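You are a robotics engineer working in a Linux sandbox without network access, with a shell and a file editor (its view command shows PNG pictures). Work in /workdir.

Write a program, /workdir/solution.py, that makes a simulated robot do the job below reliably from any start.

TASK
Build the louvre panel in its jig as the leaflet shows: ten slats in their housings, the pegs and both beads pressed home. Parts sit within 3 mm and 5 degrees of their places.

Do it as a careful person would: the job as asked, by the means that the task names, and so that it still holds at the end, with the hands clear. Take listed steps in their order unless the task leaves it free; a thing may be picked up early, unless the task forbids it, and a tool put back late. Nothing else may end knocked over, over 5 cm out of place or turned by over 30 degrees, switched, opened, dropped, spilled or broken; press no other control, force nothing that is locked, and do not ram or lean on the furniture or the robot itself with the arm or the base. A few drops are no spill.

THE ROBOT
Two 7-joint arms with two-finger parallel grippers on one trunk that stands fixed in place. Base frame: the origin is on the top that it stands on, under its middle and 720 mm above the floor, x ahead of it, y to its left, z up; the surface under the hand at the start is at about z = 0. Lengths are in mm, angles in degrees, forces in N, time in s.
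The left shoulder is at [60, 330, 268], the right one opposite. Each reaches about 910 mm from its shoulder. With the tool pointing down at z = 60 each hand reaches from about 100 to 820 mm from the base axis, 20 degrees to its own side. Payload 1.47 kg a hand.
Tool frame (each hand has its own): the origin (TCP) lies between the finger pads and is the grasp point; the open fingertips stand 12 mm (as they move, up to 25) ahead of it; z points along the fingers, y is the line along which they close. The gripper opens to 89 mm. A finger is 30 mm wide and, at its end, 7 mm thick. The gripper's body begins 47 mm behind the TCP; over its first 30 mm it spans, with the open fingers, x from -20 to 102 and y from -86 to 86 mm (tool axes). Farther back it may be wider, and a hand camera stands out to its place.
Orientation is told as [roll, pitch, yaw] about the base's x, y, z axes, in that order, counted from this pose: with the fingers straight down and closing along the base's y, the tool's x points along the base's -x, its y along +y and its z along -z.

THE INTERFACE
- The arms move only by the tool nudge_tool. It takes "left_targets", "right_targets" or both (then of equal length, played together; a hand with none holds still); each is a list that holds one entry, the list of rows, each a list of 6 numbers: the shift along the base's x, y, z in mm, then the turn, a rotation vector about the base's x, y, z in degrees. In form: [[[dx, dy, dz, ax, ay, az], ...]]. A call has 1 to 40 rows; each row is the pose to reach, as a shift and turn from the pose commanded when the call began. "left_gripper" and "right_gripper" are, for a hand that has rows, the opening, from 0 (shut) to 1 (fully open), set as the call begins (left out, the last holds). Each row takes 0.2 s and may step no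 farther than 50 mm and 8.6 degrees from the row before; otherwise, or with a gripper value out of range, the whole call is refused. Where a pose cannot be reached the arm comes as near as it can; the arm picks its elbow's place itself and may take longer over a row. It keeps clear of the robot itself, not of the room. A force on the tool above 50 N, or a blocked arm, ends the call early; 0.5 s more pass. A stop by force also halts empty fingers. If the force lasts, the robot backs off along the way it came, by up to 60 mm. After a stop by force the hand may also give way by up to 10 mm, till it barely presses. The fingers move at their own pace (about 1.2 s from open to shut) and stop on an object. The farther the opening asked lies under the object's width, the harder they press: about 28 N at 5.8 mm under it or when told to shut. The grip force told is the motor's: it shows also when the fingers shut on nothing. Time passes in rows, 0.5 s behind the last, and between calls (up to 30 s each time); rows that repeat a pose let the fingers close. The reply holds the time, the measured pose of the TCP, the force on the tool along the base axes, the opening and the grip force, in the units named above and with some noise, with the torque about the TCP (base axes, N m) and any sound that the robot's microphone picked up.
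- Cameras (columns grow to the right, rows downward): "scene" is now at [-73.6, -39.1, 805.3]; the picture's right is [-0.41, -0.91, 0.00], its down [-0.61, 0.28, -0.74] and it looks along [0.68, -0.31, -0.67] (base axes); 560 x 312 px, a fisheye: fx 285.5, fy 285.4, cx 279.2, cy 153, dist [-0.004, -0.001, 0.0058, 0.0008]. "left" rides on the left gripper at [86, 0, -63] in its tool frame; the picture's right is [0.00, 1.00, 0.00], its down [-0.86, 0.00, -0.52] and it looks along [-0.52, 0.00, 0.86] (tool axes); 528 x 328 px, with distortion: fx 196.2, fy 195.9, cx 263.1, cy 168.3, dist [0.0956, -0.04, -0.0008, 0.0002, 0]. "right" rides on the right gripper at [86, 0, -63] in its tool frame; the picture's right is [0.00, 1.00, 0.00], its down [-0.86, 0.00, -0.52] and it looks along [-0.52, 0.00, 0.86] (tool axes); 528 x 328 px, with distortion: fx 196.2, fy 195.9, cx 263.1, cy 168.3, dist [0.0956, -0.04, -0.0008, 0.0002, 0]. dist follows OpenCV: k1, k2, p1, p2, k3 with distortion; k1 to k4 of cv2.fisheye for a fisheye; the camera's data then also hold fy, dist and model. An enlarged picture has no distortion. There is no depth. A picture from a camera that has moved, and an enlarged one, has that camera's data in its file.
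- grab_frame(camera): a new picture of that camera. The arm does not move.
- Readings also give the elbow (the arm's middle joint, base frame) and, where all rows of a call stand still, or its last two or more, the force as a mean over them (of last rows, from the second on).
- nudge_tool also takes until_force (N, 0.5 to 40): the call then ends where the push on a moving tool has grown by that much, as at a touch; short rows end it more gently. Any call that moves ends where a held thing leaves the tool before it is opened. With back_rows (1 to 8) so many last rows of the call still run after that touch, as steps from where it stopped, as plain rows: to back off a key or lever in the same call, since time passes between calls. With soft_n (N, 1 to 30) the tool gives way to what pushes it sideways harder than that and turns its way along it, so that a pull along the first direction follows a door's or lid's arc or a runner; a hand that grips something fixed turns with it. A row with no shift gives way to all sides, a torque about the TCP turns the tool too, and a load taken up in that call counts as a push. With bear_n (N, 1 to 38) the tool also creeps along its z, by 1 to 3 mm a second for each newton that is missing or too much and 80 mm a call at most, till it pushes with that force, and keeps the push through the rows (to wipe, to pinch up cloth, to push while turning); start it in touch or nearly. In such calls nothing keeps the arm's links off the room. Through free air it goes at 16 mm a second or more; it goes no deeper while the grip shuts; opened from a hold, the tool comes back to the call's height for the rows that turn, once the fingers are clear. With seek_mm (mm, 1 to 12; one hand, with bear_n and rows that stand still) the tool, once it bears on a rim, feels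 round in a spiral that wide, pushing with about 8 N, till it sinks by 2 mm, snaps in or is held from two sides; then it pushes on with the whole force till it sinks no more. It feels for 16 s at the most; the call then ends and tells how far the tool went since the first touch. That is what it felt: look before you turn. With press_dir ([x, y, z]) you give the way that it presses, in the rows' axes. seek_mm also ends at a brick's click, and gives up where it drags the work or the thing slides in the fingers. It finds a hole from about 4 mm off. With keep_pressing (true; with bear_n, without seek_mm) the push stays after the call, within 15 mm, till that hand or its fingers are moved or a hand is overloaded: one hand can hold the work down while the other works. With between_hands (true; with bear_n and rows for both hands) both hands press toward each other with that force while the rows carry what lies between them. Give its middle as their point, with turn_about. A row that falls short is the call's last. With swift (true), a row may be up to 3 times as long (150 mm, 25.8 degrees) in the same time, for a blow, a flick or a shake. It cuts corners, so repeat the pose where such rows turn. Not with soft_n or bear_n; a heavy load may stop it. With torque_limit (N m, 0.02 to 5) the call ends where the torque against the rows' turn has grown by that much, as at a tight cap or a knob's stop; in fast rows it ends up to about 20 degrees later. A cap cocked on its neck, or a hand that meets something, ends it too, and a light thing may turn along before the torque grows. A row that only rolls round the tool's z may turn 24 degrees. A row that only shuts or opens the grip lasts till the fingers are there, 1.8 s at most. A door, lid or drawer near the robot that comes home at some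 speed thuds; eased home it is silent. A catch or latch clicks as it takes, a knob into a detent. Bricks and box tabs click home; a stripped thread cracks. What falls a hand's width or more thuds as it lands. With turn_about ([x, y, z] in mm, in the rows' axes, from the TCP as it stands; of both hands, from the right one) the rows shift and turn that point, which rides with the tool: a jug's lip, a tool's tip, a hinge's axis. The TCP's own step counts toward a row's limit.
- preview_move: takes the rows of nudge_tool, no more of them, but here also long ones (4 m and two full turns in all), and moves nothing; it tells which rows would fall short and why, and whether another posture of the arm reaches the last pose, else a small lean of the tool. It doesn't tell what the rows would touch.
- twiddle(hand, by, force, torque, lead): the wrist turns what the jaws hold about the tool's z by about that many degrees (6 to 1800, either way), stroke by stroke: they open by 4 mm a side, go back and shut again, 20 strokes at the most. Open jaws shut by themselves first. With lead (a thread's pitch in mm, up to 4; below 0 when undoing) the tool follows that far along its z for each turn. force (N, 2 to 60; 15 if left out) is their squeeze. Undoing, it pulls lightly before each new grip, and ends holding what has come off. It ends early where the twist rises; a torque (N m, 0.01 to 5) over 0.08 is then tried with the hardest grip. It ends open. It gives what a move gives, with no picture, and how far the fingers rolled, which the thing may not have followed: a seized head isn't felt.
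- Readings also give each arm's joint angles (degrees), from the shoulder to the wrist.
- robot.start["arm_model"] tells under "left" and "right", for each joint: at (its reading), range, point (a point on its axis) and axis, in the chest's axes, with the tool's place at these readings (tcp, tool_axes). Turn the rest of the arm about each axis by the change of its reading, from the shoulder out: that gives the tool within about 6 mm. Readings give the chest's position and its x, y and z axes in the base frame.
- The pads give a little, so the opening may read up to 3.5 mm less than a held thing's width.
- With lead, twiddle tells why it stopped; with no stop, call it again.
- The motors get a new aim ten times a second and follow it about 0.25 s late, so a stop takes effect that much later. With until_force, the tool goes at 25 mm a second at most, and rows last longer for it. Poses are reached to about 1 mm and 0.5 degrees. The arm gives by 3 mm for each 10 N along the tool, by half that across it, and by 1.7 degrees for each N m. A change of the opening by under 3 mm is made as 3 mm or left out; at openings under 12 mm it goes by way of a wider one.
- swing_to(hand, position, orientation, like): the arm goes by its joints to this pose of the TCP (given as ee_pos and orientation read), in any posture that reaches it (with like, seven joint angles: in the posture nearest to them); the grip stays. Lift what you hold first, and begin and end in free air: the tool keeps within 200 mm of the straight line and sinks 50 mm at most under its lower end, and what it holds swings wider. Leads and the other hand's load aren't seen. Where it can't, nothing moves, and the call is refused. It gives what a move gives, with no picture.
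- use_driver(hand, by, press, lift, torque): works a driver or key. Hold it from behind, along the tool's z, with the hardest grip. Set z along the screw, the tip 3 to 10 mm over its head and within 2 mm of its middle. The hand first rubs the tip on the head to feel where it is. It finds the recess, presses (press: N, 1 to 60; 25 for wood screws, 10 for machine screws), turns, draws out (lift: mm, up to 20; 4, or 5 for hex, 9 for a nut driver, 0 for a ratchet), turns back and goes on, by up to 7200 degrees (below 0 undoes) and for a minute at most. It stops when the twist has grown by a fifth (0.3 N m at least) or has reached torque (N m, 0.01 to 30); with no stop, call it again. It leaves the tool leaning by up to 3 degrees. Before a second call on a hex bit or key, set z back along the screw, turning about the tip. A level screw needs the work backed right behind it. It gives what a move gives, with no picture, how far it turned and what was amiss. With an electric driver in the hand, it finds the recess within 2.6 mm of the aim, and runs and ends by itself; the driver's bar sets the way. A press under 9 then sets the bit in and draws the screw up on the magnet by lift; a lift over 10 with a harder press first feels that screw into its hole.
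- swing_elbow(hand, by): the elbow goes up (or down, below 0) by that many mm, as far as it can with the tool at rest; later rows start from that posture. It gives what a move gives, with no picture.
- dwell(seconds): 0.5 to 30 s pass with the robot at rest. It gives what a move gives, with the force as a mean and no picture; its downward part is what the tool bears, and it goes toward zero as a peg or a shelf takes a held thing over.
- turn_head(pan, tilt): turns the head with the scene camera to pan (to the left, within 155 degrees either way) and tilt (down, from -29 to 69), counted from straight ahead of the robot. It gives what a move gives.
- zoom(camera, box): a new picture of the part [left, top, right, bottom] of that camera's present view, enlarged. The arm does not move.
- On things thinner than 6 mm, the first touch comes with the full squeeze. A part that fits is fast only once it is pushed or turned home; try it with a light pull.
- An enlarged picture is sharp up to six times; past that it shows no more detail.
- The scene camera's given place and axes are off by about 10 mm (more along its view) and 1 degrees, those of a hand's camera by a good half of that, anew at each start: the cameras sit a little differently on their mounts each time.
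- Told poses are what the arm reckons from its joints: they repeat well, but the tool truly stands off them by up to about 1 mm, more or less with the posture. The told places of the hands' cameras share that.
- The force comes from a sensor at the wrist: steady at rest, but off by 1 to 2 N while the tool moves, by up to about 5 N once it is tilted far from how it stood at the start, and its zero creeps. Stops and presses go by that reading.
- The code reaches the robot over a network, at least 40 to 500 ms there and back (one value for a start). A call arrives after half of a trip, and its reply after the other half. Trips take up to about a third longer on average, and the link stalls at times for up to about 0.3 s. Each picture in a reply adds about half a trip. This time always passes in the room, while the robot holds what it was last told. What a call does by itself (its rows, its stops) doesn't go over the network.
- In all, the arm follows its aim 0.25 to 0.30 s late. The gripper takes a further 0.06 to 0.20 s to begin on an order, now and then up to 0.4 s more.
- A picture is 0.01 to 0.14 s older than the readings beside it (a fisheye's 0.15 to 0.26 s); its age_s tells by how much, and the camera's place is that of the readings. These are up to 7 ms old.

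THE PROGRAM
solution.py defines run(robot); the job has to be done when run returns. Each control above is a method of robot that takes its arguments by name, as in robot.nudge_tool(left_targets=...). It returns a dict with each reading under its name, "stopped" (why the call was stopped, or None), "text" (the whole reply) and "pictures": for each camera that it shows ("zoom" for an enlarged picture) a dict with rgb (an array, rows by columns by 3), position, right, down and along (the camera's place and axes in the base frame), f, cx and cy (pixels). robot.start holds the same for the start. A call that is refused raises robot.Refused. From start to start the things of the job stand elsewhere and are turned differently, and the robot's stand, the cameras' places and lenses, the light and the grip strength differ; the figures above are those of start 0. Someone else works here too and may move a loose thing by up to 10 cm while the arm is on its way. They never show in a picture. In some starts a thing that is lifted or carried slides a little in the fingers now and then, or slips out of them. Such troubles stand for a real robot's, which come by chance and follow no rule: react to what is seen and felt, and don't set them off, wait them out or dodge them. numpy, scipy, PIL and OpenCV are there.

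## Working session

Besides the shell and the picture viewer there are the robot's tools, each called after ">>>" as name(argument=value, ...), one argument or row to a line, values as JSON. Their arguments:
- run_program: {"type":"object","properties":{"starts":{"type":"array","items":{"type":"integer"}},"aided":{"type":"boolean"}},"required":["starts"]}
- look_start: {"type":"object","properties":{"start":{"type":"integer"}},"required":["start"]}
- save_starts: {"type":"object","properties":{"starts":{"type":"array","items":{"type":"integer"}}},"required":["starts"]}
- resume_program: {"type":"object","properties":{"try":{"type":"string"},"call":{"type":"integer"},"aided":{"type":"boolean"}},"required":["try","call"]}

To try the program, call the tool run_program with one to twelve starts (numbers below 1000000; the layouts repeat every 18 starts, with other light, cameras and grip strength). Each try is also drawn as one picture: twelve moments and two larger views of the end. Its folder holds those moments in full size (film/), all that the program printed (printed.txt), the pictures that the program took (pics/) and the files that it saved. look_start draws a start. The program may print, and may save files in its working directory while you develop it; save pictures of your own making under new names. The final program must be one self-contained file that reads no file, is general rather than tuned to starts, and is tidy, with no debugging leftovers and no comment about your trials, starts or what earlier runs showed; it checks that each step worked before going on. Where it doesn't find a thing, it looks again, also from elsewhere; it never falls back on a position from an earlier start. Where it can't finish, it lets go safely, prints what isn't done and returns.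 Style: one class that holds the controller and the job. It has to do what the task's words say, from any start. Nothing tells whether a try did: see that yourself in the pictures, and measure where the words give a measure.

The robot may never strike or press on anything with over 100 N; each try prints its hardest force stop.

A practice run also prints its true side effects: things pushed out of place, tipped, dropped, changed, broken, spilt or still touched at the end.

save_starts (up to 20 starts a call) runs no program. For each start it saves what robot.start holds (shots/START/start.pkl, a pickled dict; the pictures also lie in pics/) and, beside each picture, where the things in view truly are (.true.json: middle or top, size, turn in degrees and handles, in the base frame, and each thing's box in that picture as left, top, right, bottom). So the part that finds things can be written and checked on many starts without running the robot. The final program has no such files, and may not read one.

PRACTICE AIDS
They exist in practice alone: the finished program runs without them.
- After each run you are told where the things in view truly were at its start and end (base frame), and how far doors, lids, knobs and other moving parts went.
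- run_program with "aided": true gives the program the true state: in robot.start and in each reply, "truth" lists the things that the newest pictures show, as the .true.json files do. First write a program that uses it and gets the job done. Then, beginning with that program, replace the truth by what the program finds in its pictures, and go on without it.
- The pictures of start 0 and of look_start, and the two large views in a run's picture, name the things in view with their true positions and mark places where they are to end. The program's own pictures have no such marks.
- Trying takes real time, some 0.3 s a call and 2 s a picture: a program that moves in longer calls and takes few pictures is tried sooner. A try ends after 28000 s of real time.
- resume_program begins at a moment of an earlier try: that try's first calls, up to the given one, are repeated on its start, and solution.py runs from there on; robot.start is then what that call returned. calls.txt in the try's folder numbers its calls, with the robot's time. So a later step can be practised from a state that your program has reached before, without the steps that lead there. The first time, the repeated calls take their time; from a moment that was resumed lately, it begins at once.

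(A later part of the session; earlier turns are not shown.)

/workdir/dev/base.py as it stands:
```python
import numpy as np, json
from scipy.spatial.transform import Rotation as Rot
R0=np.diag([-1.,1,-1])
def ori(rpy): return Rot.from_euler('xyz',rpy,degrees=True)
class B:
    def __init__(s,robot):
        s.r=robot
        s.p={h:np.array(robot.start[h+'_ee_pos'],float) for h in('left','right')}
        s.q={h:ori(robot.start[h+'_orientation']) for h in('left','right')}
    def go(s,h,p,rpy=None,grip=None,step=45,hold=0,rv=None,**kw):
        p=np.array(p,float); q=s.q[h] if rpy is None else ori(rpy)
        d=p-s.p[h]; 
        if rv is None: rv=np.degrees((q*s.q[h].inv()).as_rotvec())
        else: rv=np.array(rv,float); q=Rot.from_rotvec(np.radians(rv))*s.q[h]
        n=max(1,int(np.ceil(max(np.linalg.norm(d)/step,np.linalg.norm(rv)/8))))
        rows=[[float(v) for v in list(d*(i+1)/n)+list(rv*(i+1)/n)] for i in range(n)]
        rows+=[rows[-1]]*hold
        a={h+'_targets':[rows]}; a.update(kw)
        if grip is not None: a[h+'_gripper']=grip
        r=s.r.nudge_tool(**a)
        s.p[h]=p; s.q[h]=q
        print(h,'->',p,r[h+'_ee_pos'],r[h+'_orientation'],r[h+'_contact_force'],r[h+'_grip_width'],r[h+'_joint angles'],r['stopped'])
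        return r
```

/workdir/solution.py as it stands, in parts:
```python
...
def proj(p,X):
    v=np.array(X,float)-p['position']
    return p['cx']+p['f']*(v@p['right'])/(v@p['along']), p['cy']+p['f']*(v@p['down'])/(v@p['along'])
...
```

View /workdir/pics/a.png

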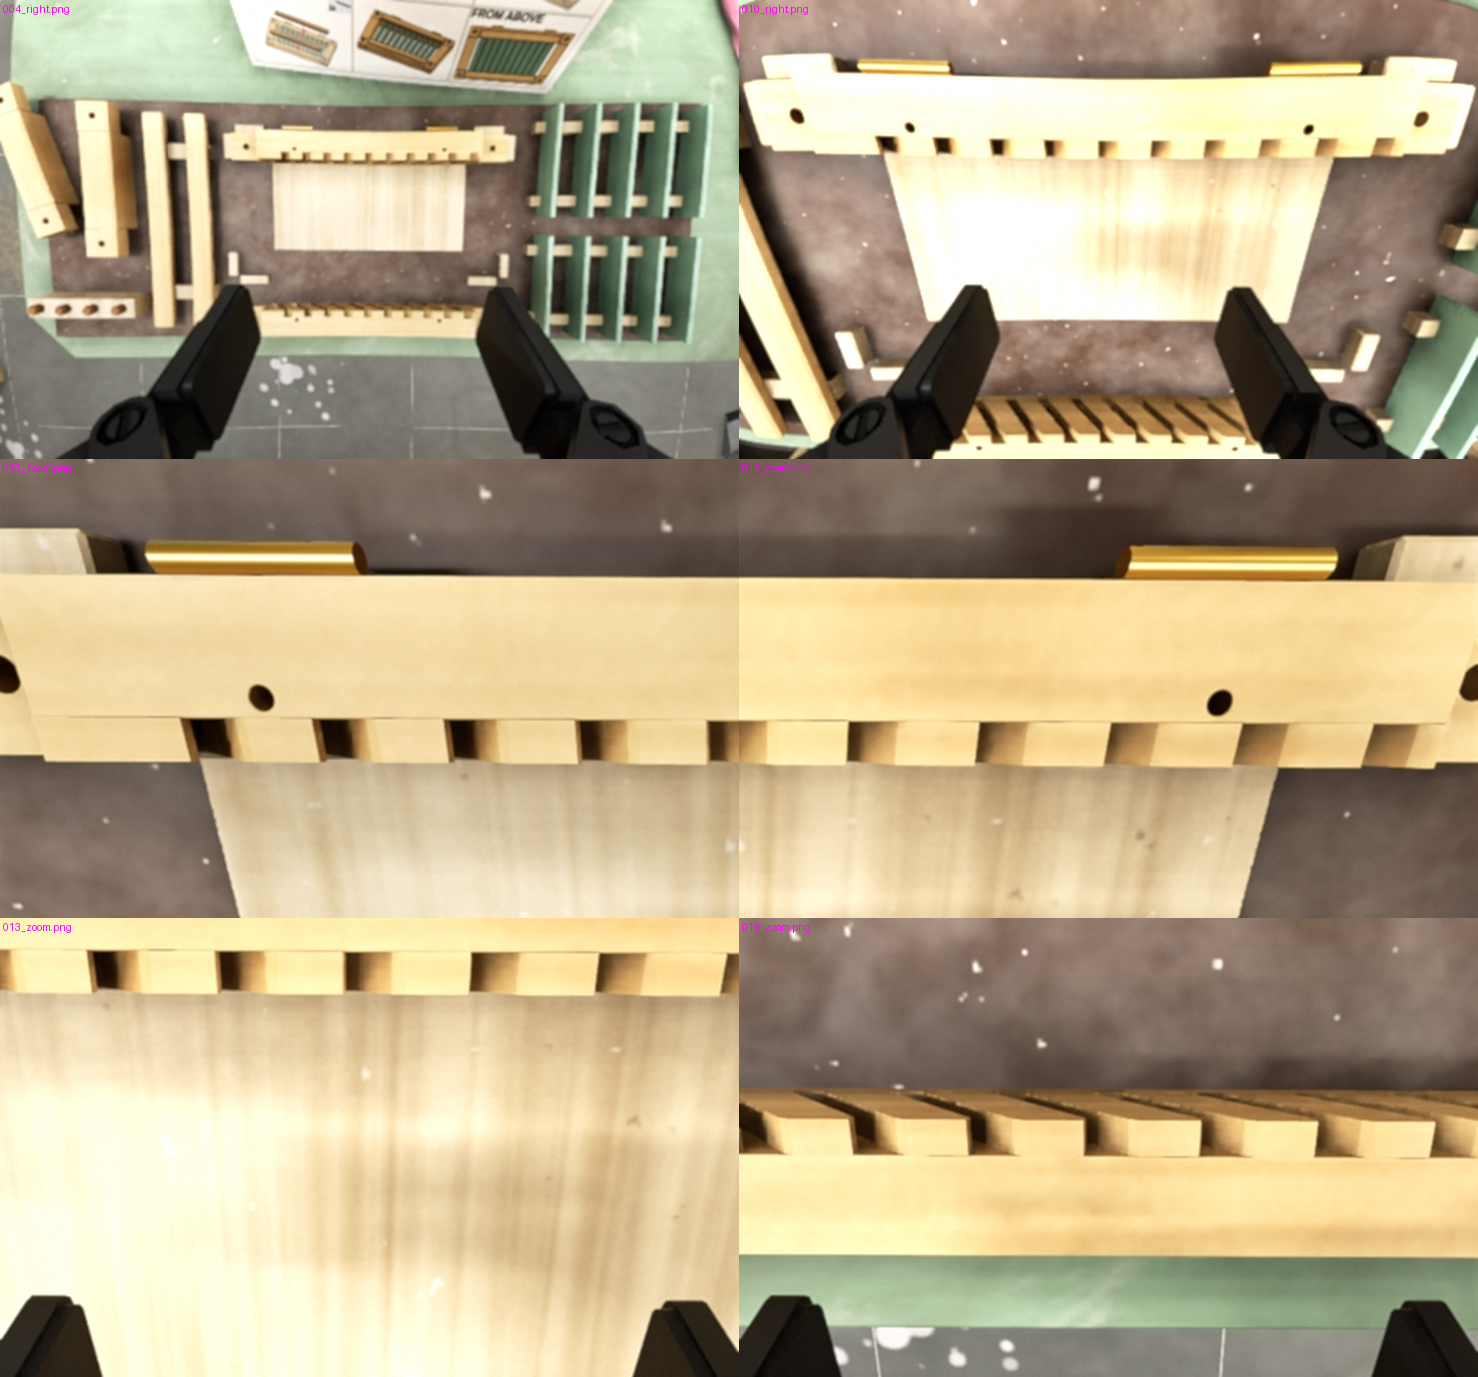

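View /workdir/pics/b.png

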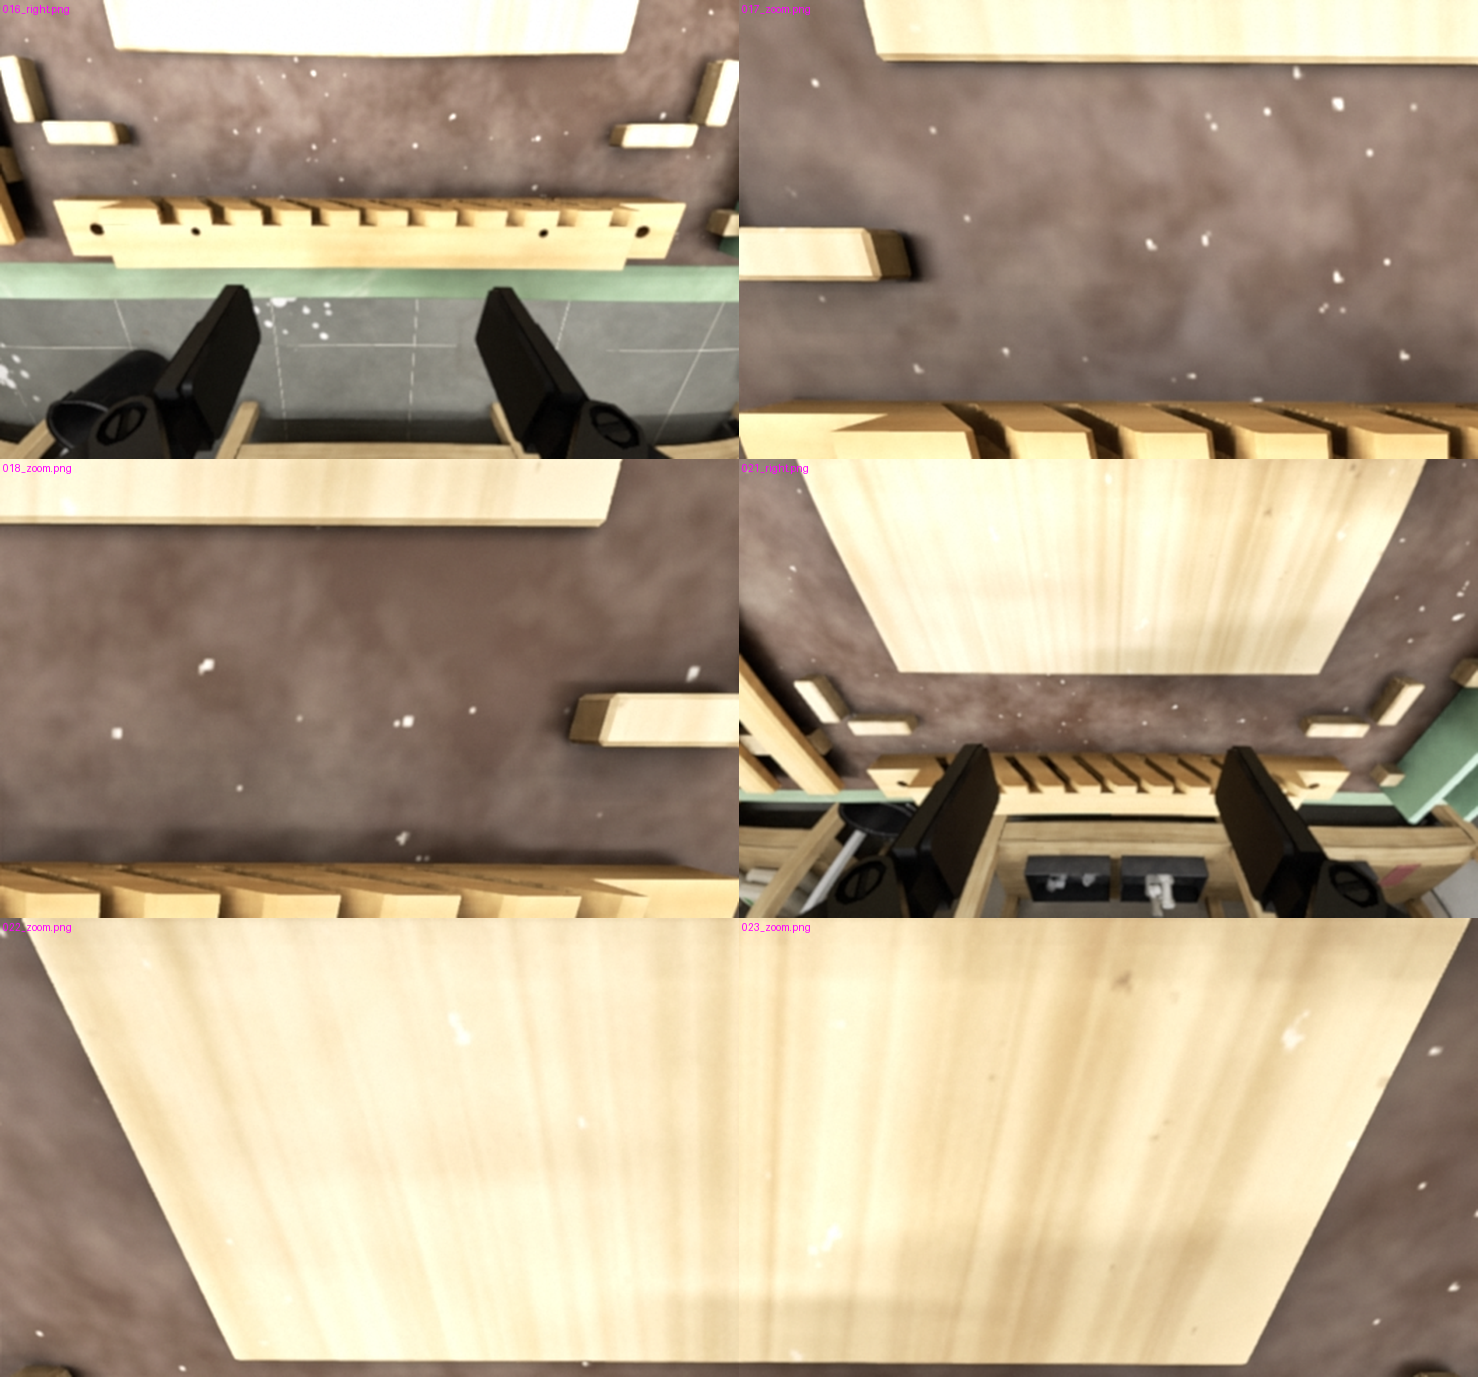

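View /workdir/pics/c.png

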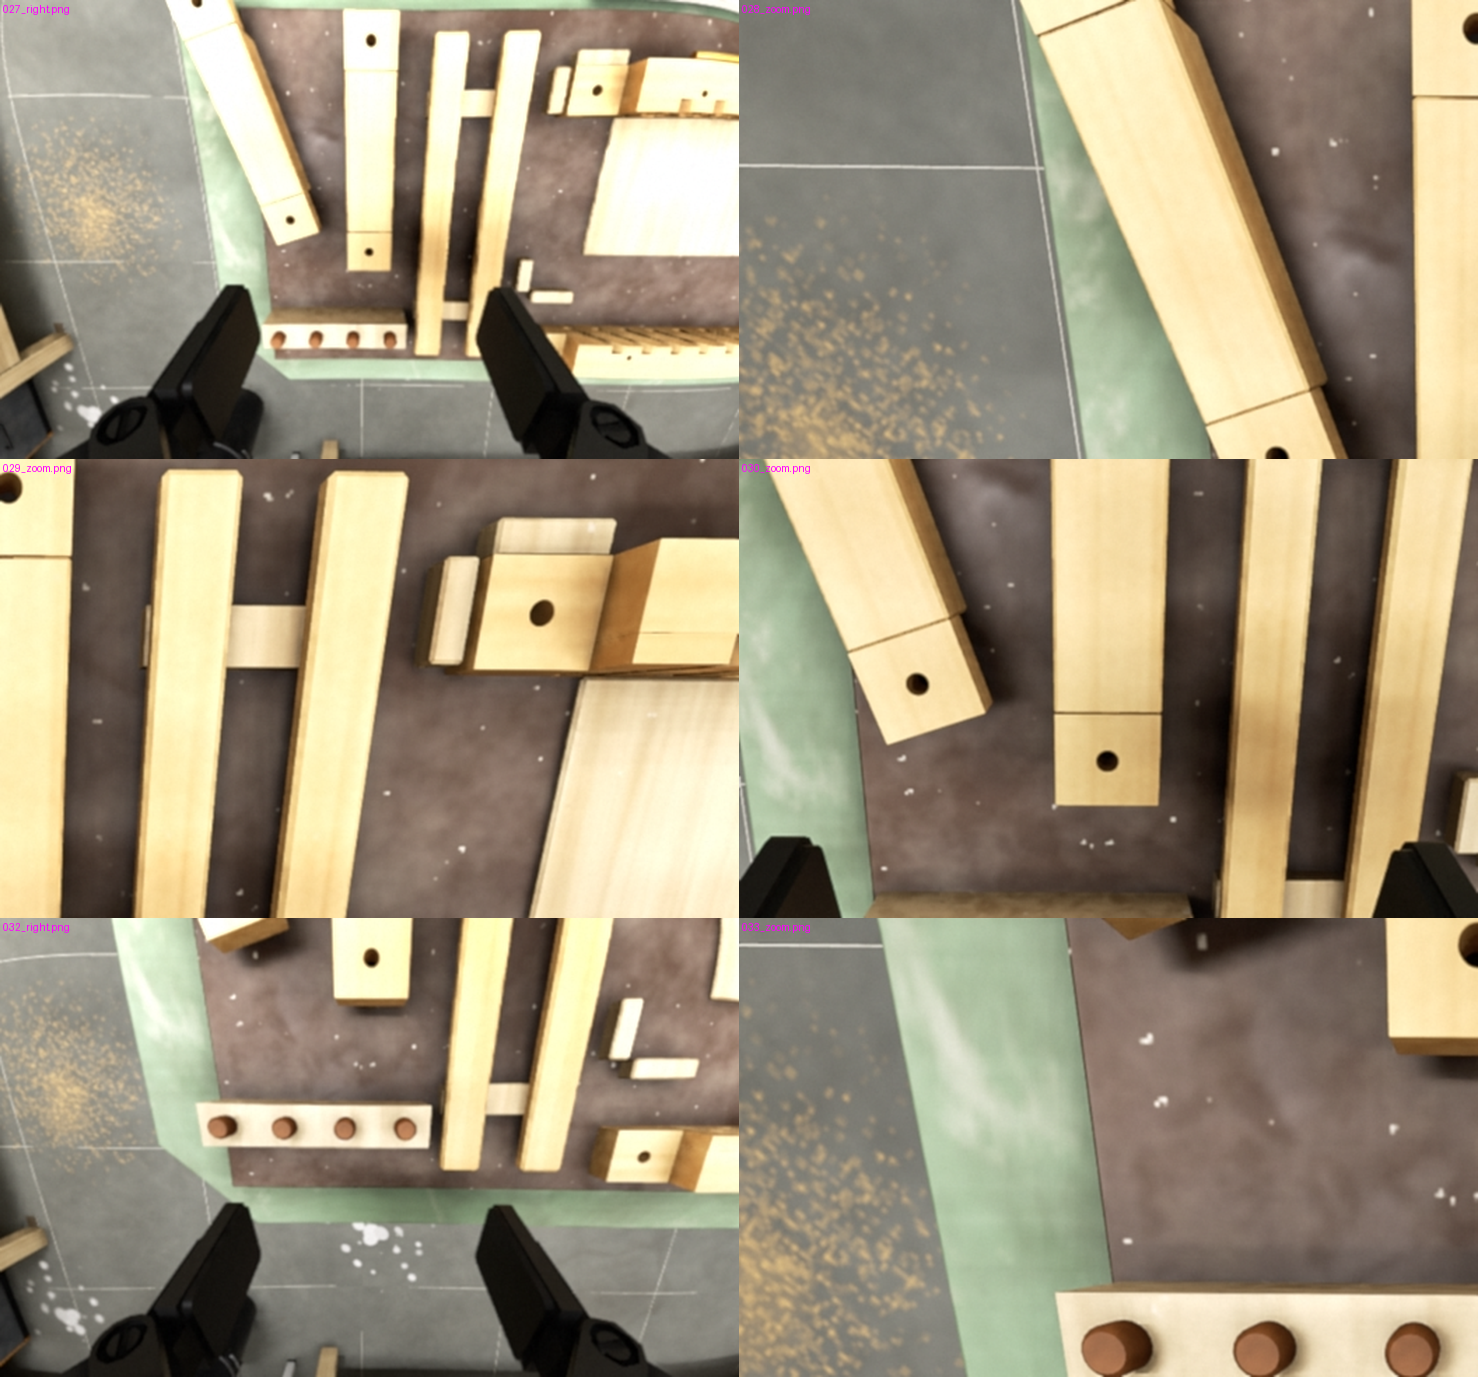

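View /workdir/pics/d.png

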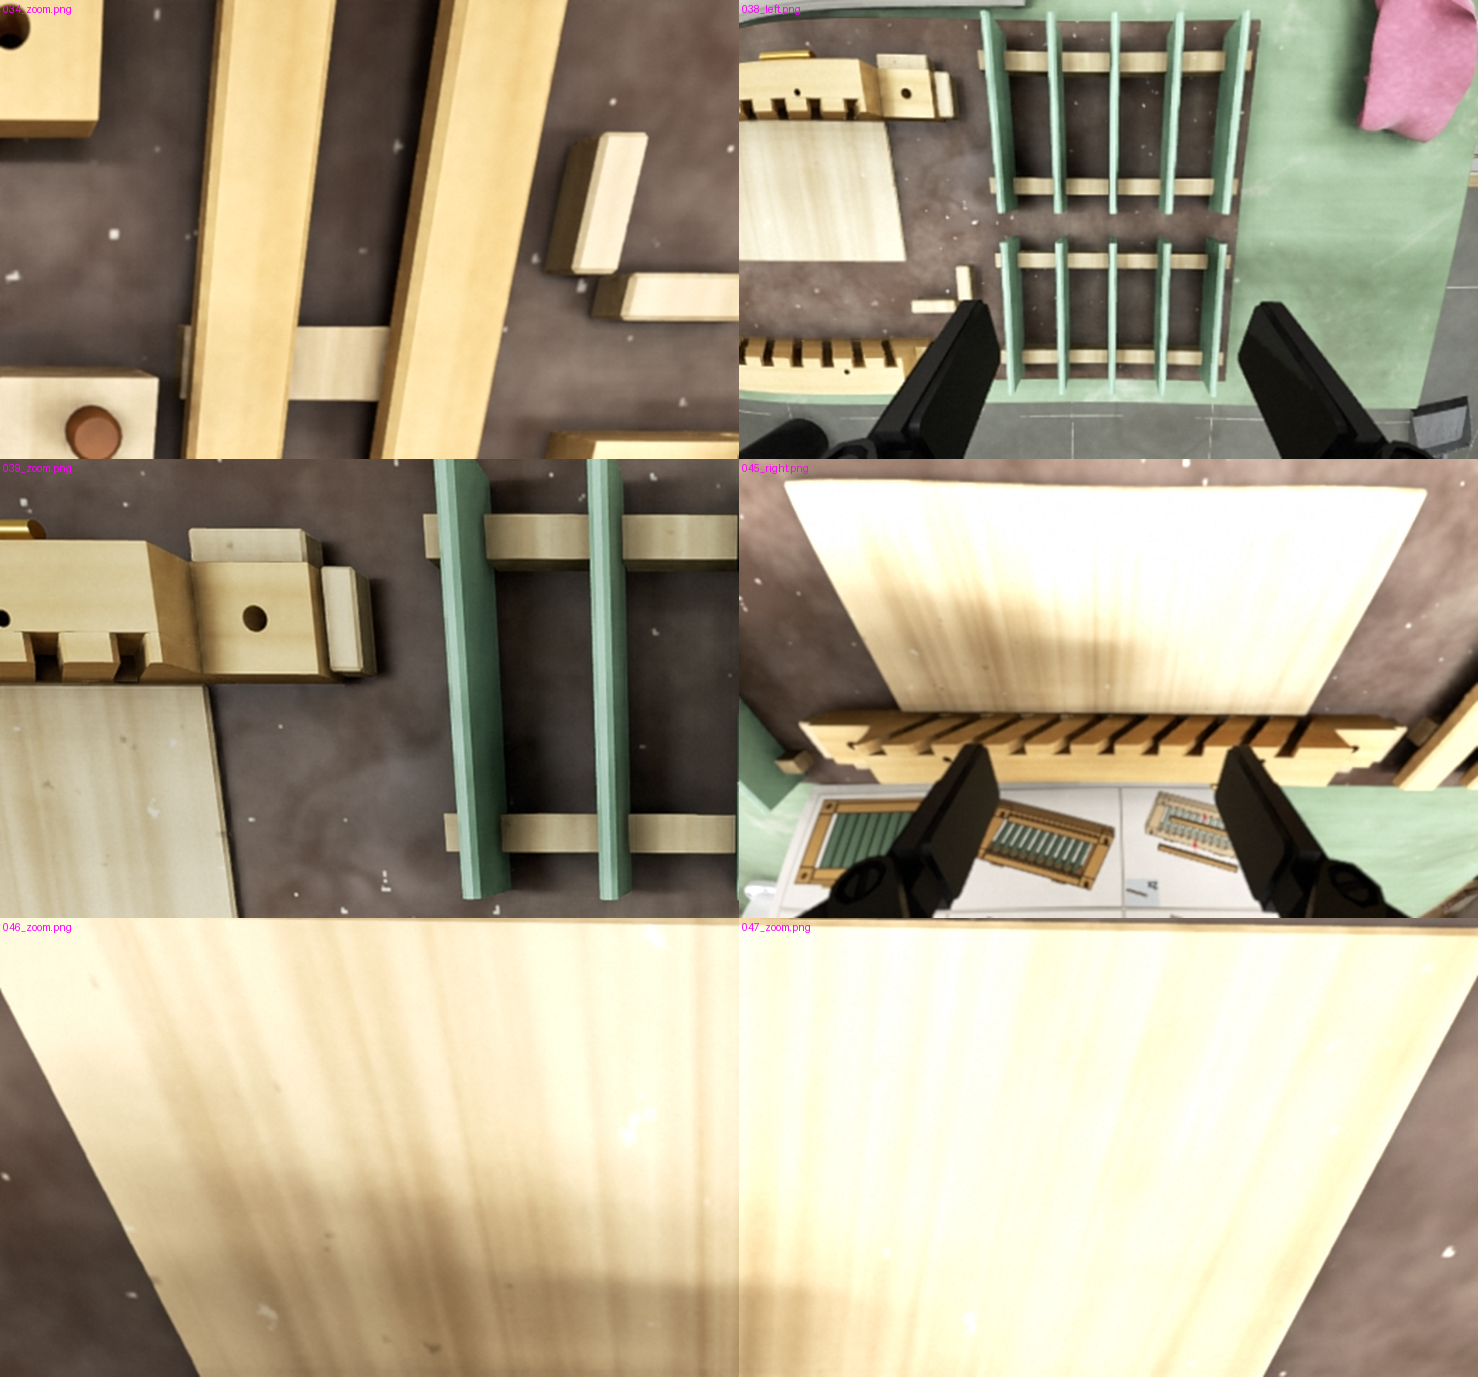

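```bash
cd /workdir; cat > dev/vis.py <<'EOF'
import numpy as np, json, cv2, glob
from PIL import Image
from scipy.spatial.transform import Rotation as Rot
from scipy.optimize import least_squares
def load(f):
    d=json.load(open(f[:-4]+'.json')); d={k:(np.array(v) if isinstance(v,list) else v) for k,v in d.items()}
    d['rgb']=np.array(Image.open(f).convert('RGB')); d['file']=f; return d
class Cam:
    def __init__(s,p,cal=np.zeros(6)):
        R=np.array([p['right'],p['down'],p['along']]).T
        u,_,vt=np.linalg.svd(R); R=u@vt
        s.C=p['position']+R@cal[:3]; s.R=R@Rot.from_rotvec(cal[3:6]).as_matrix()
        s.f=np.array([p['f'],p.get('fy',p['f'])]); s.c=np.array([p['cx'],p['cy']]); s.d=p.get('dist',np.zeros(5)); s.p=p
    def dis(s,n):
        k1,k2,p1,p2,k3=s.d; x,y=n[...,0],n[...,1]; r=x*x+y*y; g=1+k1*r+k2*r*r+k3*r**3
        return np.stack([x*g+2*p1*x*y+p2*(r+2*x*x),y*g+p1*(r+2*y*y)+2*p2*x*y],-1)
    def proj(s,X):
        v=(np.asarray(X,float)-s.C)@s.R
        return s.dis(v[...,:2]/v[...,2:])*s.f+s.c
    def ray(s,uv):
        t=(np.asarray(uv,float)-s.c)/s.f; n=t.copy()
        for _ in range(20): n=n+(t-s.dis(n))
        return np.concatenate([n,np.ones(n.shape[:-1]+(1,))],-1)@s.R.T
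    def plane(s,uv,z,ax=2):
        d=s.ray(uv); return s.C+d*((z-s.C[ax])/d[...,ax])[...,None]
def ortho(cam,O,U,V,ur,vr,ppm,grid=10):
    us=np.arange(ur[0],ur[1],1/ppm); vs=np.arange(vr[0],vr[1],1/ppm)
    X=np.array(O,float)+us[None,:,None]*np.array(U,float)+vs[:,None,None]*np.array(V,float)
    uv=cam.proj(X).astype(np.float32)
    im=cv2.remap(cam.p['rgb'],uv[...,0],uv[...,1],cv2.INTER_CUBIC)
    if grid:
        for u in np.arange(np.ceil(ur[0]/grid)*grid,ur[1],grid):
            x=int(round((u-ur[0])*ppm)); cv2.putText(im,'%g'%u,(x+1,10),0,0.35,(255,0,255),1)
            for v in np.arange(np.ceil(vr[0]/grid)*grid,vr[1],grid):
                y=int(round((v-vr[0])*ppm)); cv2.drawMarker(im,(x,y),(0,0,255),0,5,1)
        for v in np.arange(np.ceil(vr[0]/grid)*grid,vr[1],grid):
            y=int(round((v-vr[0])*ppm)); cv2.putText(im,'%g'%v,(0,y),0,0.35,(255,0,255),1)
    return im
def blob(cam,X,r):
    uv=cam.proj(X); H,W=cam.p['rgb'].shape[:2]
    v=(np.array(X)-cam.C)@cam.R
    if v[2]<20 or (v[0]**2+v[1]**2)/v[2]**2>2.2: return None
    rp=r*cam.f[0]/v[2]; w=int(rp*1.5+cam.f[0]*0.05)
    if not(rp+3<uv[0]<W-rp-3 and rp+3<uv[1]<H-rp-3): return None
    x0,y0=max(0,int(uv[0])-w),max(0,int(uv[1])-w)
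    g=cam.p['rgb'][y0:int(uv[1])+w,x0:int(uv[0])+w,1].astype(float)
    best=None
    n,l,st,ce=cv2.connectedComponentsWithStats((g<0.6*np.percentile(g,75)).astype(np.uint8))
    for i in range(1,n):
        a=st[i,4]/(np.pi*rp*rp)
        if st[i,0]==0 or st[i,1]==0 or st[i,0]+st[i,2]==g.shape[1] or st[i,1]+st[i,3]==g.shape[0]: continue
        if 0.4<a<1.6:
            m=cv2.dilate((l==i).astype(np.uint8),np.ones((5,5)))>0
            bg=np.median(g[(cv2.dilate(m.astype(np.uint8),np.ones((3,3)))>0)&~m])
            wt=np.clip((bg*0.9-g)/(bg*0.6),0,1)*m; yy,xx=np.mgrid[:g.shape[0],:g.shape[1]]
            c=np.array([(wt*xx).sum(),(wt*yy).sum()])/wt.sum()+[x0,y0]
            d=np.linalg.norm(c-uv)
            if best is None or d<best[0]: best=(d,c,a)
    return best
EOF
cat > dev/cal1.py <<'EOF'
from vis import *
fs=[f for f in sorted(glob.glob('../runs/006_start1/pics/*.png')) if ('right' in f or 'zoom' in f) and not any(k in f for k in('039','040','041'))]
P=[load(f) for f in fs]
pts=np.array([[415,-297,32],[415,43,32],[421,-227,49],[421,-27,49],[660,-297,32],[660,43,32],[654,-227,49],[654,-27,49],[385,-480,49],[549,-480,49]],float)
rad=[4,4,2.3,2.3,4,4,2.3,2.3,4,4]
cal=np.zeros(6)
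for it in range(3):
    obs=[]
    for i,p in enumerate(P):
        c=Cam(p,cal)
        for j,X in enumerate(pts):
            b=blob(c,X,rad[j])
            if b and (it==0 or b[0]<c.f[0]*0.02): obs.append((i,j,b[1]))
    def res(x):
        Q=x[6:].reshape(-1,3)
        cs=[Cam(p,x[:6]) for p in P]
        r=[(cs[i].proj(Q[j])-uv)*196/cs[i].f[0] for i,j,uv in obs]
        return np.concatenate(r+[(Q[[0,1,4,5,8,9],2]-[32,32,32,32,49,49])*1.0])
    s=least_squares(res,np.r_[cal,pts.ravel()],loss='soft_l1',f_scale=0.5,x_scale=np.r_[1,1,1,.003,.003,.003,np.ones(30)])
    cal=s.x[:6]; pts=s.x[6:].reshape(-1,3)
    print(len(obs),cal[:3],np.degrees(cal[3:])); print(pts.round(2))
for (i,j,uv),r in zip(obs,s.fun[:len(obs)*2].reshape(-1,2)): print(fs[i][-13:],j,r.round(2))
np.save('cal006.npy',cal)
EOF
cd dev; python3 cal1.py
```

```text
36 [-280.36546041    6.71043456   -2.92266212] [-0.17172559  0.21442059 -0.54256021]
[[  416.96  -576.86    31.92]
 [  416.07  -236.64    32.12]
 [  421.81  -506.75    48.84]
 [  421.35  -306.82    49.62]
 [  661.59  -576.17    32.14]
 [  660.81  -236.47    31.91]
 [ -617.5   1829.35  3674.82]
 [ 1399.46  1094.05 -2079.84]
 [  387.43  -760.06    48.99]
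 [  551.1   -759.7     48.89]]
34 [-280.36589528    6.71044652   -2.92265761] [-0.1717253   0.21442042 -0.54256049]
[[ 416.96 -576.86   31.92]
 [ 416.07 -236.64   32.12]
 [ 421.81 -506.75   48.84]
 [ 421.35 -306.82   49.62]
 [ 661.59 -576.17   32.14]
 [ 660.81 -236.47   31.91]
 [ 486.53 4272.44 2624.3 ]
 [3183.3  1870.59 2048.41]
 [ 387.43 -760.06   48.99]
 [ 551.1  -759.7    48.89]]
34 [-280.36589528    6.71044652   -2.92265761] [-0.1717253   0.21442042 -0.54256049]
[[ 416.96 -576.86   31.92]
 [ 416.07 -236.64   32.12]
 [ 421.81 -506.75   48.84]
 [ 421.35 -306.82   49.62]
 [ 661.59 -576.17   32.14]
 [ 660.81 -236.47   31.91]
 [ 486.53 4272.44 2624.3 ]
 [3183.3  1870.59 2048.41]
 [ 387.43 -760.06   48.99]
 [ 551.1  -759.7    48.89]]
000_right.png 0 [ 0.22 -0.14]
000_right.png 1 [0.45 0.03]
000_right.png 8 [ 0.48 -0.12]
004_right.png 0 [0.11 0.21]
004_right.png 1 [0.45 0.05]
004_right.png 3 [0.37 0.14]
004_right.png 8 [-0.01  0.21]
004_right.png 9 [-0.06  0.11]
/005_zoom.png 0 [-0.24  0.02]
/005_zoom.png 2 [-0.13  0.  ]
/005_zoom.png 8 [-0.51  0.  ]
/006_zoom.png 1 [-0.13 -0.18]
/006_zoom.png 3 [-0.11 -0.18]
/008_zoom.png 0 [-0.16 -0.04]
/008_zoom.png 1 [-0.07 -0.18]
/008_zoom.png 2 [-0.04 -0.05]
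/008_zoom.png 3 [-0.08 -0.17]
010_right.png 0 [-0.04 -0.01]
010_right.png 1 [-0.23  0.07]
010_right.png 2 [0.11 0.06]
010_right.png 3 [0.14 0.13]
/011_zoom.png 2 [-0.08 -0.2 ]
/012_zoom.png 3 [-0.21 -0.07]
016_right.png 4 [0.06 0.04]
016_right.png 5 [-0.44 -0.16]
021_right.png 5 [0.82 0.51]
027_right.png 0 [0.15 0.15]
027_right.png 2 [0.03 0.21]
027_right.png 8 [-0.01 -0.11]
027_right.png 9 [0.   0.19]
/029_zoom.png 0 [-0.07 -0.15]
/030_zoom.png 9 [-0.34 -0.08]
032_right.png 4 [-0.06 -0.09]
032_right.png 9 [ 0.2  -0.08]
```

```bash
cd /workdir; cat >> dev/base.py <<'EOF'
def proj(p,X):
    v=np.array(X,float)-p['position']
    return p['cx']+p['f']*(v@p['right'])/(v@p['along']), p['cy']+p['f']*(v@p['down'])/(v@p['along'])
CAMP=np.array([-86,0,63.]); CAMR=np.array([0,1.,0]); CAMD=np.array([.856,0,.517]); CAMA=np.array([.517,0,-.856])
def zoomat(b,h,X,w):
    q=b.q[h]; v=q.inv().apply(np.array(X,float)-b.p[h])-CAMP
    x,y=v@CAMR/(v@CAMA),v@CAMD/(v@CAMA); r=x*x+y*y; g=1+.0956*r-.04*r*r
    u,v=263+196*x*g,168+196*y*g; hh=w*328/528
    u=min(max(u,w/2),528-w/2); v=min(max(v,hh/2),328-hh/2)
    return b.r.zoom(camera=h,box=[u-w/2,v-hh/2,u+w/2,v+hh/2])
EOF
cat dev/base.py > solution.py; cat >> solution.py <<'EOF'
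def run(robot):
    b=B(robot)
    H=[[415,-297,32],[415,43,32],[660,-297,32],[660,43,32]]
    def shot(h,pts=(),w=120):
        r=robot.grab_frame(camera=h)
        for X in pts: zoomat(b,h,X,w)
    b.go('left',[450,350,350])
    b.go('right',[480,-127,330],[0,0,0])
    b.go('right',[520,-127,220],[0,20,0],hold=2); shot('right',H)
    b.go('right',[520,-180,220],[0,20,-90],hold=2); shot('right',H)
    b.go('right',[500,-127,220],[0,0,-179.9],hold=2); shot('right',H)
    b.go('right',[500,-127,110],[0,-30,-179.9],hold=2); shot('right',[[433,y,32] for y in (-260,-190,-127,-60,10)],130)
    b.go('right',[520,-127,200],[0,0,-90])
    b.go('right',[520,-127,220],[0,0,0])
    b.go('right',[520,-100,220],[0,20,70],hold=2); shot('right',H)
    b.go('right',[520,-127,220],[0,0,0])
    b.go('right',[600,-127,100],[0,-30,0],hold=2); shot('right',[[642,y,32] for y in (-260,-190,-127,-60,10)],130)
    b.go('right',[560,-250,120],[0,0,0],hold=2)
    b.go('right',[520,-290,90],[0,-25,-90],hold=2); shot('right',[[422,-363,25],[622,-363,25],[467,-480,30],[522,-363,25]],130)
    b.go('right',[560,-250,200],[0,0,0],hold=2)
    b.go('right',[560,-500,100],[0,-25,0],hold=2); shot('right',[[637,-500,40],[637,-400,25]],130)
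    b.go('right',[560,-300,250],[0,0,0],hold=2)
    b.go('right',[480,-120,280],[0,0,0],hold=2)
    b.go('left',[480,150,280],[0,0,0],hold=2)
    b.go('left',[480,150,280],[0,-55,-90],hold=2); shot('left',[[480,-120,330]],250)
    b.go('right',[480,-120,280],[0,0,-90],hold=2); shot('left',[[480,-120,330]],250)
    b.go('right',[480,-120,280],[0,0,-90],hold=8,grip=0.07); shot('left',[[480,-120,330]],250);shot('right')
    b.go('right',[480,-120,280],[0,0,-90],hold=8,grip=0.5); shot('left',[[480,-120,330]],250);shot('right')
EOF
```

```text
(no output)
```

>>> run_program(
  starts=[1],
)

```text
start 1: the program ran to its end; ended at 68 s after 72 calls; force stops 0; side effects: none; picture: runs/007_start1/film.png
truly, at the start (base frame, mm): closing stile middle [660.0, -127.0, 32.0], turned 90.0 degrees; louvre rail middle [442.0, -576.0, 32.0], turned 109.0 degrees; louvre rail middle [467.0, -480.0, 32.0], turned 90.0 degrees; louvre slat middle [607.0, 118.0, 33.0], turned 90.0 degrees; louvre slat middle [607.0, 165.0, 33.0], turned 90.0 degrees; louvre slat middle [607.0, 212.0, 33.0], turned 90.0 degrees; louvre slat middle [607.0, 259.0, 33.0], turned 90.0 degrees; louvre slat middle [607.0, 306.0, 33.0], turned 90.0 degrees; louvre slat middle [437.0, 118.0, 33.0], turned 90.0 degrees; louvre slat middle [437.0, 165.0, 33.0], turned 90.0 degrees; louvre slat middle [437.0, 212.0, 33.0], turned 90.0 degrees; louvre slat middle [437.0, 259.0, 33.0], turned 90.0 degrees; louvre slat middle [437.0, 306.0, 33.0], turned 90.0 degrees; cover bead middle [522.0, -417.0, 26.0], turned -180.0 degrees; oak peg middle [637.0, -567.0, 39.0], turned 90.0 degrees; oak peg middle [637.0, -531.0, 39.0], turned 90.0 degrees
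truly, at the end (base frame, mm): closing stile middle [660.0, -127.0, 32.0], turned 90.0 degrees; louvre rail middle [442.0, -576.0, 32.0], turned 109.0 degrees; louvre rail middle [467.0, -480.0, 32.0], turned 90.0 degrees; louvre slat middle [607.0, 118.0, 33.0], turned 90.0 degrees; louvre slat middle [607.0, 165.0, 33.0], turned 90.0 degrees; louvre slat middle [607.0, 212.0, 33.0], turned 90.0 degrees; louvre slat middle [607.0, 259.0, 33.0], turned 90.0 degrees; louvre slat middle [607.0, 306.0, 33.0], turned 90.0 degrees; louvre slat middle [437.0, 118.0, 33.0], turned 90.0 degrees; louvre slat middle [437.0, 165.0, 33.0], turned 90.0 degrees; louvre slat middle [437.0, 212.0, 33.0], turned 90.0 degrees; louvre slat middle [437.0, 259.0, 33.0], turned 90.0 degrees; louvre slat middle [437.0, 306.0, 33.0], turned 90.0 degrees; cover bead middle [522.0, -417.0, 26.0], turned -180.0 degrees; oak peg middle [637.0, -567.0, 39.0], turned 90.0 degrees; oak peg middle [637.0, -531.0, 39.0], turned 90.0 degrees
41.2, 36.3, -27.7, 89.7, 23.0, 88.6, 7.2] None
right -> [ 520. -127.  200.] [519.7, -127.0, 200.3] [-0.1, -0.3, -89.8] [0.1, 0.0, 0.1] 88.8 [40.9, 8.2, -17.8, 112.0, 2.7, 60.4, -68.3] None
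right -> [ 520. -127.  220.] [520.0, -127.7, 220.5] [0.1, -0.1, -0.1] [0.1, 0.0, 0.0] 88.8 [33.9, 6.6, -10.6, 110.4, 1.4, 62.9, -157.2] None
right -> [ 520. -100.  220.] [519.1, -104.3, 223.8] [-2.0, 15.9, 58.2] [0.2, -0.1, 0.0] 88.8 [-24.6, 55.7, 89.5, 87.5, -56.4, 106.9, -175.6] stopped in row 10 (right hand): the arm was blocked (upper arm on something outside); the commanded pose is now the measured one
right -> [ 520. -127.  220.] [518.4, -130.6, 223.9] [1.9, -3.7, -11.2] [-0.1, -0.1, 0.1] 88.8 [-51.7, 49.3, 97.7, 111.1, -52.3, 78.9, -109.1] None
right -> [ 600. -127.  100.] [598.4, -131.5, 102.9] [8.7, -33.1, -13.5] [-0.1, 0.2, 0.0] 88.8 [-46.0, 49.1, 75.1, 123.4, -99.9, 48.1, -81.0] None
right -> [ 560. -250.  120.] [558.8, -254.0, 124.0] [1.8, -3.8, -11.2] [-0.4, -0.2, 0.4] 88.8 [-63.2, 53.3, 85.6, 117.5, -60.4, 67.2, -120.6] None
right -> [ 520. -290.   90.] [518.9, -294.6, 93.8] [7.7, -28.2, -103.1] [-0.1, -0.1, 0.0] 88.8 [-43.3, 32.8, 66.5, 120.8, -60.9, 73.9, -22.8] None
right -> [ 560. -250.  200.] [558.7, -254.3, 203.5] [1.9, -3.6, -11.4] [0.1, -0.2, -0.2] 88.8 [-65.9, 50.0, 94.8, 112.2, -53.0, 75.8, -123.9] None
right -> [ 560. -500.  100.] [558.6, -504.5, 103.4] [7.4, -28.1, -12.8] [0.0, 0.1, -0.1] 88.8 [-103.2, 66.0, 83.9, 129.7, -88.4, 43.8, -138.7] None
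right -> [ 560. -300.  250.] [558.5, -303.5, 254.3] [1.9, -3.7, -11.1] [0.1, -0.1, -0.3] 88.8 [-73.3, 47.3, 99.9, 108.1, -48.1, 80.9, -132.1] None
right -> [ 480. -120.  280.] [478.8, -124.3, 283.5] [1.9, -3.7, -11.2] [-0.4, -0.4, 0.0] 88.8 [-61.2, 37.9, 107.1, 112.2, -39.0, 79.3, -112.9] None
left -> [480. 150. 280.] [479.8, 150.1, 279.4] [0.1, 0.1, 0.0] [-0.5, 0.2, -0.1] 88.8 [64.3, -5.2, -39.5, 112.9, -3.6, 71.3, -153.9] None
left -> [480. 150. 280.] [479.8, 150.1, 280.9] [-11.7, -40.7, -58.8] [-1.6, -0.1, 0.5] 88.8 [121.6, -115.5, -52.0, 130.3, -79.3, 93.2, -175.5] None
right -> [ 480. -120.  280.] [479.1, -124.5, 283.8] [1.9, -3.8, -101.1] [0.1, 0.1, 0.1] 88.8 [-64.7, 13.1, 99.3, 108.7, -17.4, 75.6, -39.2] None
right -> [ 480. -120.  280.] [479.1, -124.4, 283.6] [1.8, -3.8, -101.1] [-0.1, 0.0, -0.1] 5.5 [-64.7, 13.1, 99.3, 108.8, -17.4, 75.6, -39.2] None
right -> [ 480. -120.  280.] [479.1, -124.4, 283.6] [1.8, -3.8, -101.1] [-0.2, 0.0, 0.2] 44.4 [-64.7, 13.1, 99.3, 108.8, -17.4, 75.6, -39.2] None
```

```bash
cd /workdir; ls runs/007_start1/pics/*.png | wc -l
```

```text
53
```

```bash
cd /workdir/dev; sed -i "s/s.c=np.array(\[p\['cx'\],p\['cy'\]\])/s.c=np.array([p['cx'],p['cy']])+OFF/; s/^def load/OFF=np.zeros(2)\ndef load/" vis.py; cat > cal1.py <<'EOF'
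import vis
from vis import *
fs=[f for f in sorted(glob.glob('../runs/006_start1/pics/*.png')) if ('right' in f or 'zoom' in f) and not any(k in f for k in('039','040','041'))]
fs+=[f for f in sorted(glob.glob('../runs/007_start1/pics/*.png')) if ('right' in f or 'zoom' in f) and int(f.split('/')[-1][:3])<62]
P=[load(f) for f in fs]
for off in (0,-0.5):
  vis.OFF=np.array([off,off])
  pts=np.array([[415,-297,32],[415,43,32],[421,-227,49],[421,-27,49],[660,-297,32],[660,43,32],[657,-227,49],[657,-27,49],[385,-480,49],[549,-480,49]],float)
  rad=[4,4,2.3,2.3,4,4,2.3,2.3,4,4]
  cal=np.zeros(6)
  for it in range(3):
    obs=[]
    for i,p in enumerate(P):
        c=Cam(p,cal)
        for j,X in enumerate(pts):
            if (c.C-X)[2]/np.linalg.norm(c.C-X)<0.6: continue
            b=blob(c,X,rad[j])
            if b and (it==0 or b[0]<c.f[0]*0.01): obs.append((i,j,b[1]))
    p0=pts.copy()
    def res(x):
        Q=x[6:].reshape(-1,3)
        cs=[Cam(p,x[:6]) for p in P]
        r=[(cs[i].proj(Q[j])-uv)*196/cs[i].f[0] for i,j,uv in obs]
        return np.concatenate(r+[(Q[[0,1,4,5,8,9],2]-[32,32,32,32,49,49])*1.0,(Q-p0).ravel()*0.01])
    s=least_squares(res,np.r_[cal,pts.ravel()],loss='soft_l1',f_scale=0.3,x_scale=np.r_[1,1,1,.003,.003,.003,np.ones(30)])
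    cal=s.x[:6]; pts=s.x[6:].reshape(-1,3)
  print(off,len(obs),cal[:3],np.degrees(cal[3:]),s.cost); print(pts.round(2))
for (i,j,uv),r in zip(obs,s.fun[:len(obs)*2].reshape(-1,2)): print(fs[i][8:11],fs[i][-13:-4],j,r.round(2),end=' | ')
np.save('cal006.npy',cal)
EOF
python3 cal1.py; cd ..; ls runs/007_start1/pics/*.png | xargs -n1 basename | tr '\n' ' '
```

```text
0 73 [-0.85646303  4.46348557 -3.43458821] [-0.24549227  0.19468691 -0.41265999] 3.499175134471964
[[ 415.14 -296.82   32.01]
 [ 415.11   42.85   31.92]
 [ 420.27 -226.73   49.28]
 [ 420.22  -27.35   49.4 ]
 [ 659.94 -296.8    31.84]
 [ 659.97   43.15   32.04]
 [ 655.03 -226.97   49.03]
 [ 654.88  -27.11   48.82]
 [ 384.87 -480.26   48.77]
 [ 549.17 -479.97   48.55]]
-0.5 73 [-0.86222251  4.22006383 -3.28698573] [-0.20137395  0.12766789 -0.42562721] 1.5339046324747887
[[ 415.2  -296.82   31.99]
 [ 415.2    42.75   31.94]
 [ 420.23 -226.82   49.11]
 [ 420.18  -27.2    49.11]
 [ 660.03 -296.81   31.75]
 [ 659.93   43.04   32.02]
 [ 655.16 -226.98   48.64]
 [ 654.73  -27.14   48.83]
 [ 385.03 -480.08   48.9 ]
 [ 549.22 -479.82   48.54]]
006 000_right 0 [0.11 0.14] | 006 000_right 1 [0.28 0.29] | 006 000_right 8 [0.15 0.1 ] | 006 004_right 0 [ 0.01 -0.  ] | 006 004_right 1 [ 0.17 -0.1 ] | 006 004_right 3 [ 0.11 -0.03] | 006 004_right 8 [-0.05 -0.06] | 006 004_right 9 [0.23 0.07] | 006 /005_zoom 0 [-0.06  0.08] | 006 /005_zoom 2 [-0.01  0.06] | 006 /005_zoom 8 [-0.27  0.  ] | 006 /006_zoom 1 [-0.1  -0.05] | 006 /006_zoom 3 [-0.07 -0.06] | 006 /008_zoom 0 [ 0.01 -0.01] | 006 /008_zoom 1 [-0.05 -0.09] | 006 /008_zoom 2 [ 0.07 -0.03] | 006 /008_zoom 3 [-0.05 -0.09] | 006 010_right 0 [-0.28 -0.11] | 006 010_right 1 [-0.22  0.08] | 006 010_right 2 [-0.23  0.06] | 006 010_right 3 [0.01 0.01] | 006 /011_zoom 2 [-0.14  0.08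] | 006 /012_zoom 3 [-0.09  0.07] | 006 016_right 4 [ 0.05 -0.04] | 006 016_right 5 [-0.13 -0.13] | 006 016_right 6 [ 0.05 -0.06] | 006 016_right 7 [-0.1  -0.59] | 006 027_right 0 [-0.08  0.09] | 006 027_right 2 [-0.16  0.14] | 006 027_right 8 [-0.03 -0.13] | 006 027_right 9 [ 0.1  -0.05] | 006 /029_zoom 0 [-0.06  0.12] | 006 /030_zoom 9 [0.05 0.03] | 006 032_right 4 [ 0.11 -0.11] | 006 032_right 9 [ 0.23 -0.19] | 007 000_right 0 [0.11 0.14] | 007 000_right 1 [0.28 0.29] | 007 000_right 8 [0.15 0.1 ] | 007 005_right 0 [ 0.06 -0.21] | 007 005_right 1 [ 0.2  -0.11] | 007 005_right 2 [ 0.19 -0.16] | 007 005_right 3 [ 0.2  -0.15] | 007 005_right 7 [ 0.1  -0.01] | 007 /006_zoom 0 [ 0.11 -0.15] | 007 /006_zoom 2 [ 0.12 -0.17] | 007 /007_zoom 1 [ 0.04 -0.13] | 007 /007_zoom 3 [ 0.07 -0.19] | 007 /008_zoom 6 [0.01 0.11] | 007 /009_zoom 7 [ 0.09 -0.08] | 007 011_right 0 [0.14 0.05] | 007 011_right 2 [0.18 0.03] | 007 011_right 3 [ 0.23 -0.03] | 007 011_right 7 [ 0.3  -0.02] | 007 /012_zoom 0 [0.14 0.  ] | 007 /013_zoom 3 [0.08 0.07] | 007 /015_zoom 7 [0.24 0.07] | 007 018_right 0 [-0.11  0.03] | 007 018_right 1 [-0.08  0.19] | 007 /019_zoom 0 [-0.32  0.01] | 007 /019_zoom 2 [-0.21  0.09] | 007 /020_zoom 1 [-0.03  0.19] | 007 /020_zoom 3 [0.04 0.23] | 007 035_right 1 [-0.23 -0.08] | 007 035_right 2 [0.11 0.24] | 007 035_right 3 [-0.13  0.06] | 007 035_right 4 [-0.16  0.02] | 007 035_right 5 [0.06 0.2 ] | 007 035_right 6 [-0.04 -0.07] | 007 /036_zoom 2 [ 0.11 -0.05] | 007 /037_zoom 1 [-0.19 -0.21] | 007 /038_zoom 4 [-0.2  -0.05] | 007 /039_zoom 5 [-0.05  0.21] | 007 060_right 9 [-0.38  0.44] | 000_left.png 000_right.png 000_scene.png 005_right.png 006_zoom.png 007_zoom.png 008_zoom.png 009_zoom.png 011_right.png 012_zoom.png 013_zoom.png 014_zoom.png 015_zoom.png 018_right.png 019_zoom.png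 020_zoom.png 021_zoom.png 022_zoom.png 025_right.png 026_zoom.png 027_zoom.png 028_zoom.png 029_zoom.png 030_zoom.png 035_right.png 036_zoom.png 037_zoom.png 038_zoom.png 039_zoom.png 043_right.png 044_zoom.png 045_zoom.png 046_zoom.png 047_zoom.png 048_zoom.png 052_right.png 053_zoom.png 054_zoom.png 055_zoom.png 056_zoom.png 060_right.png 061_zoom.png 062_zoom.png 068_left.png 069_zoom.png 072_left.png 073_zoom.png 075_left.png 076_zoom.png 077_right.png 080_left.png 081_zoom.png 082_right.png 
```

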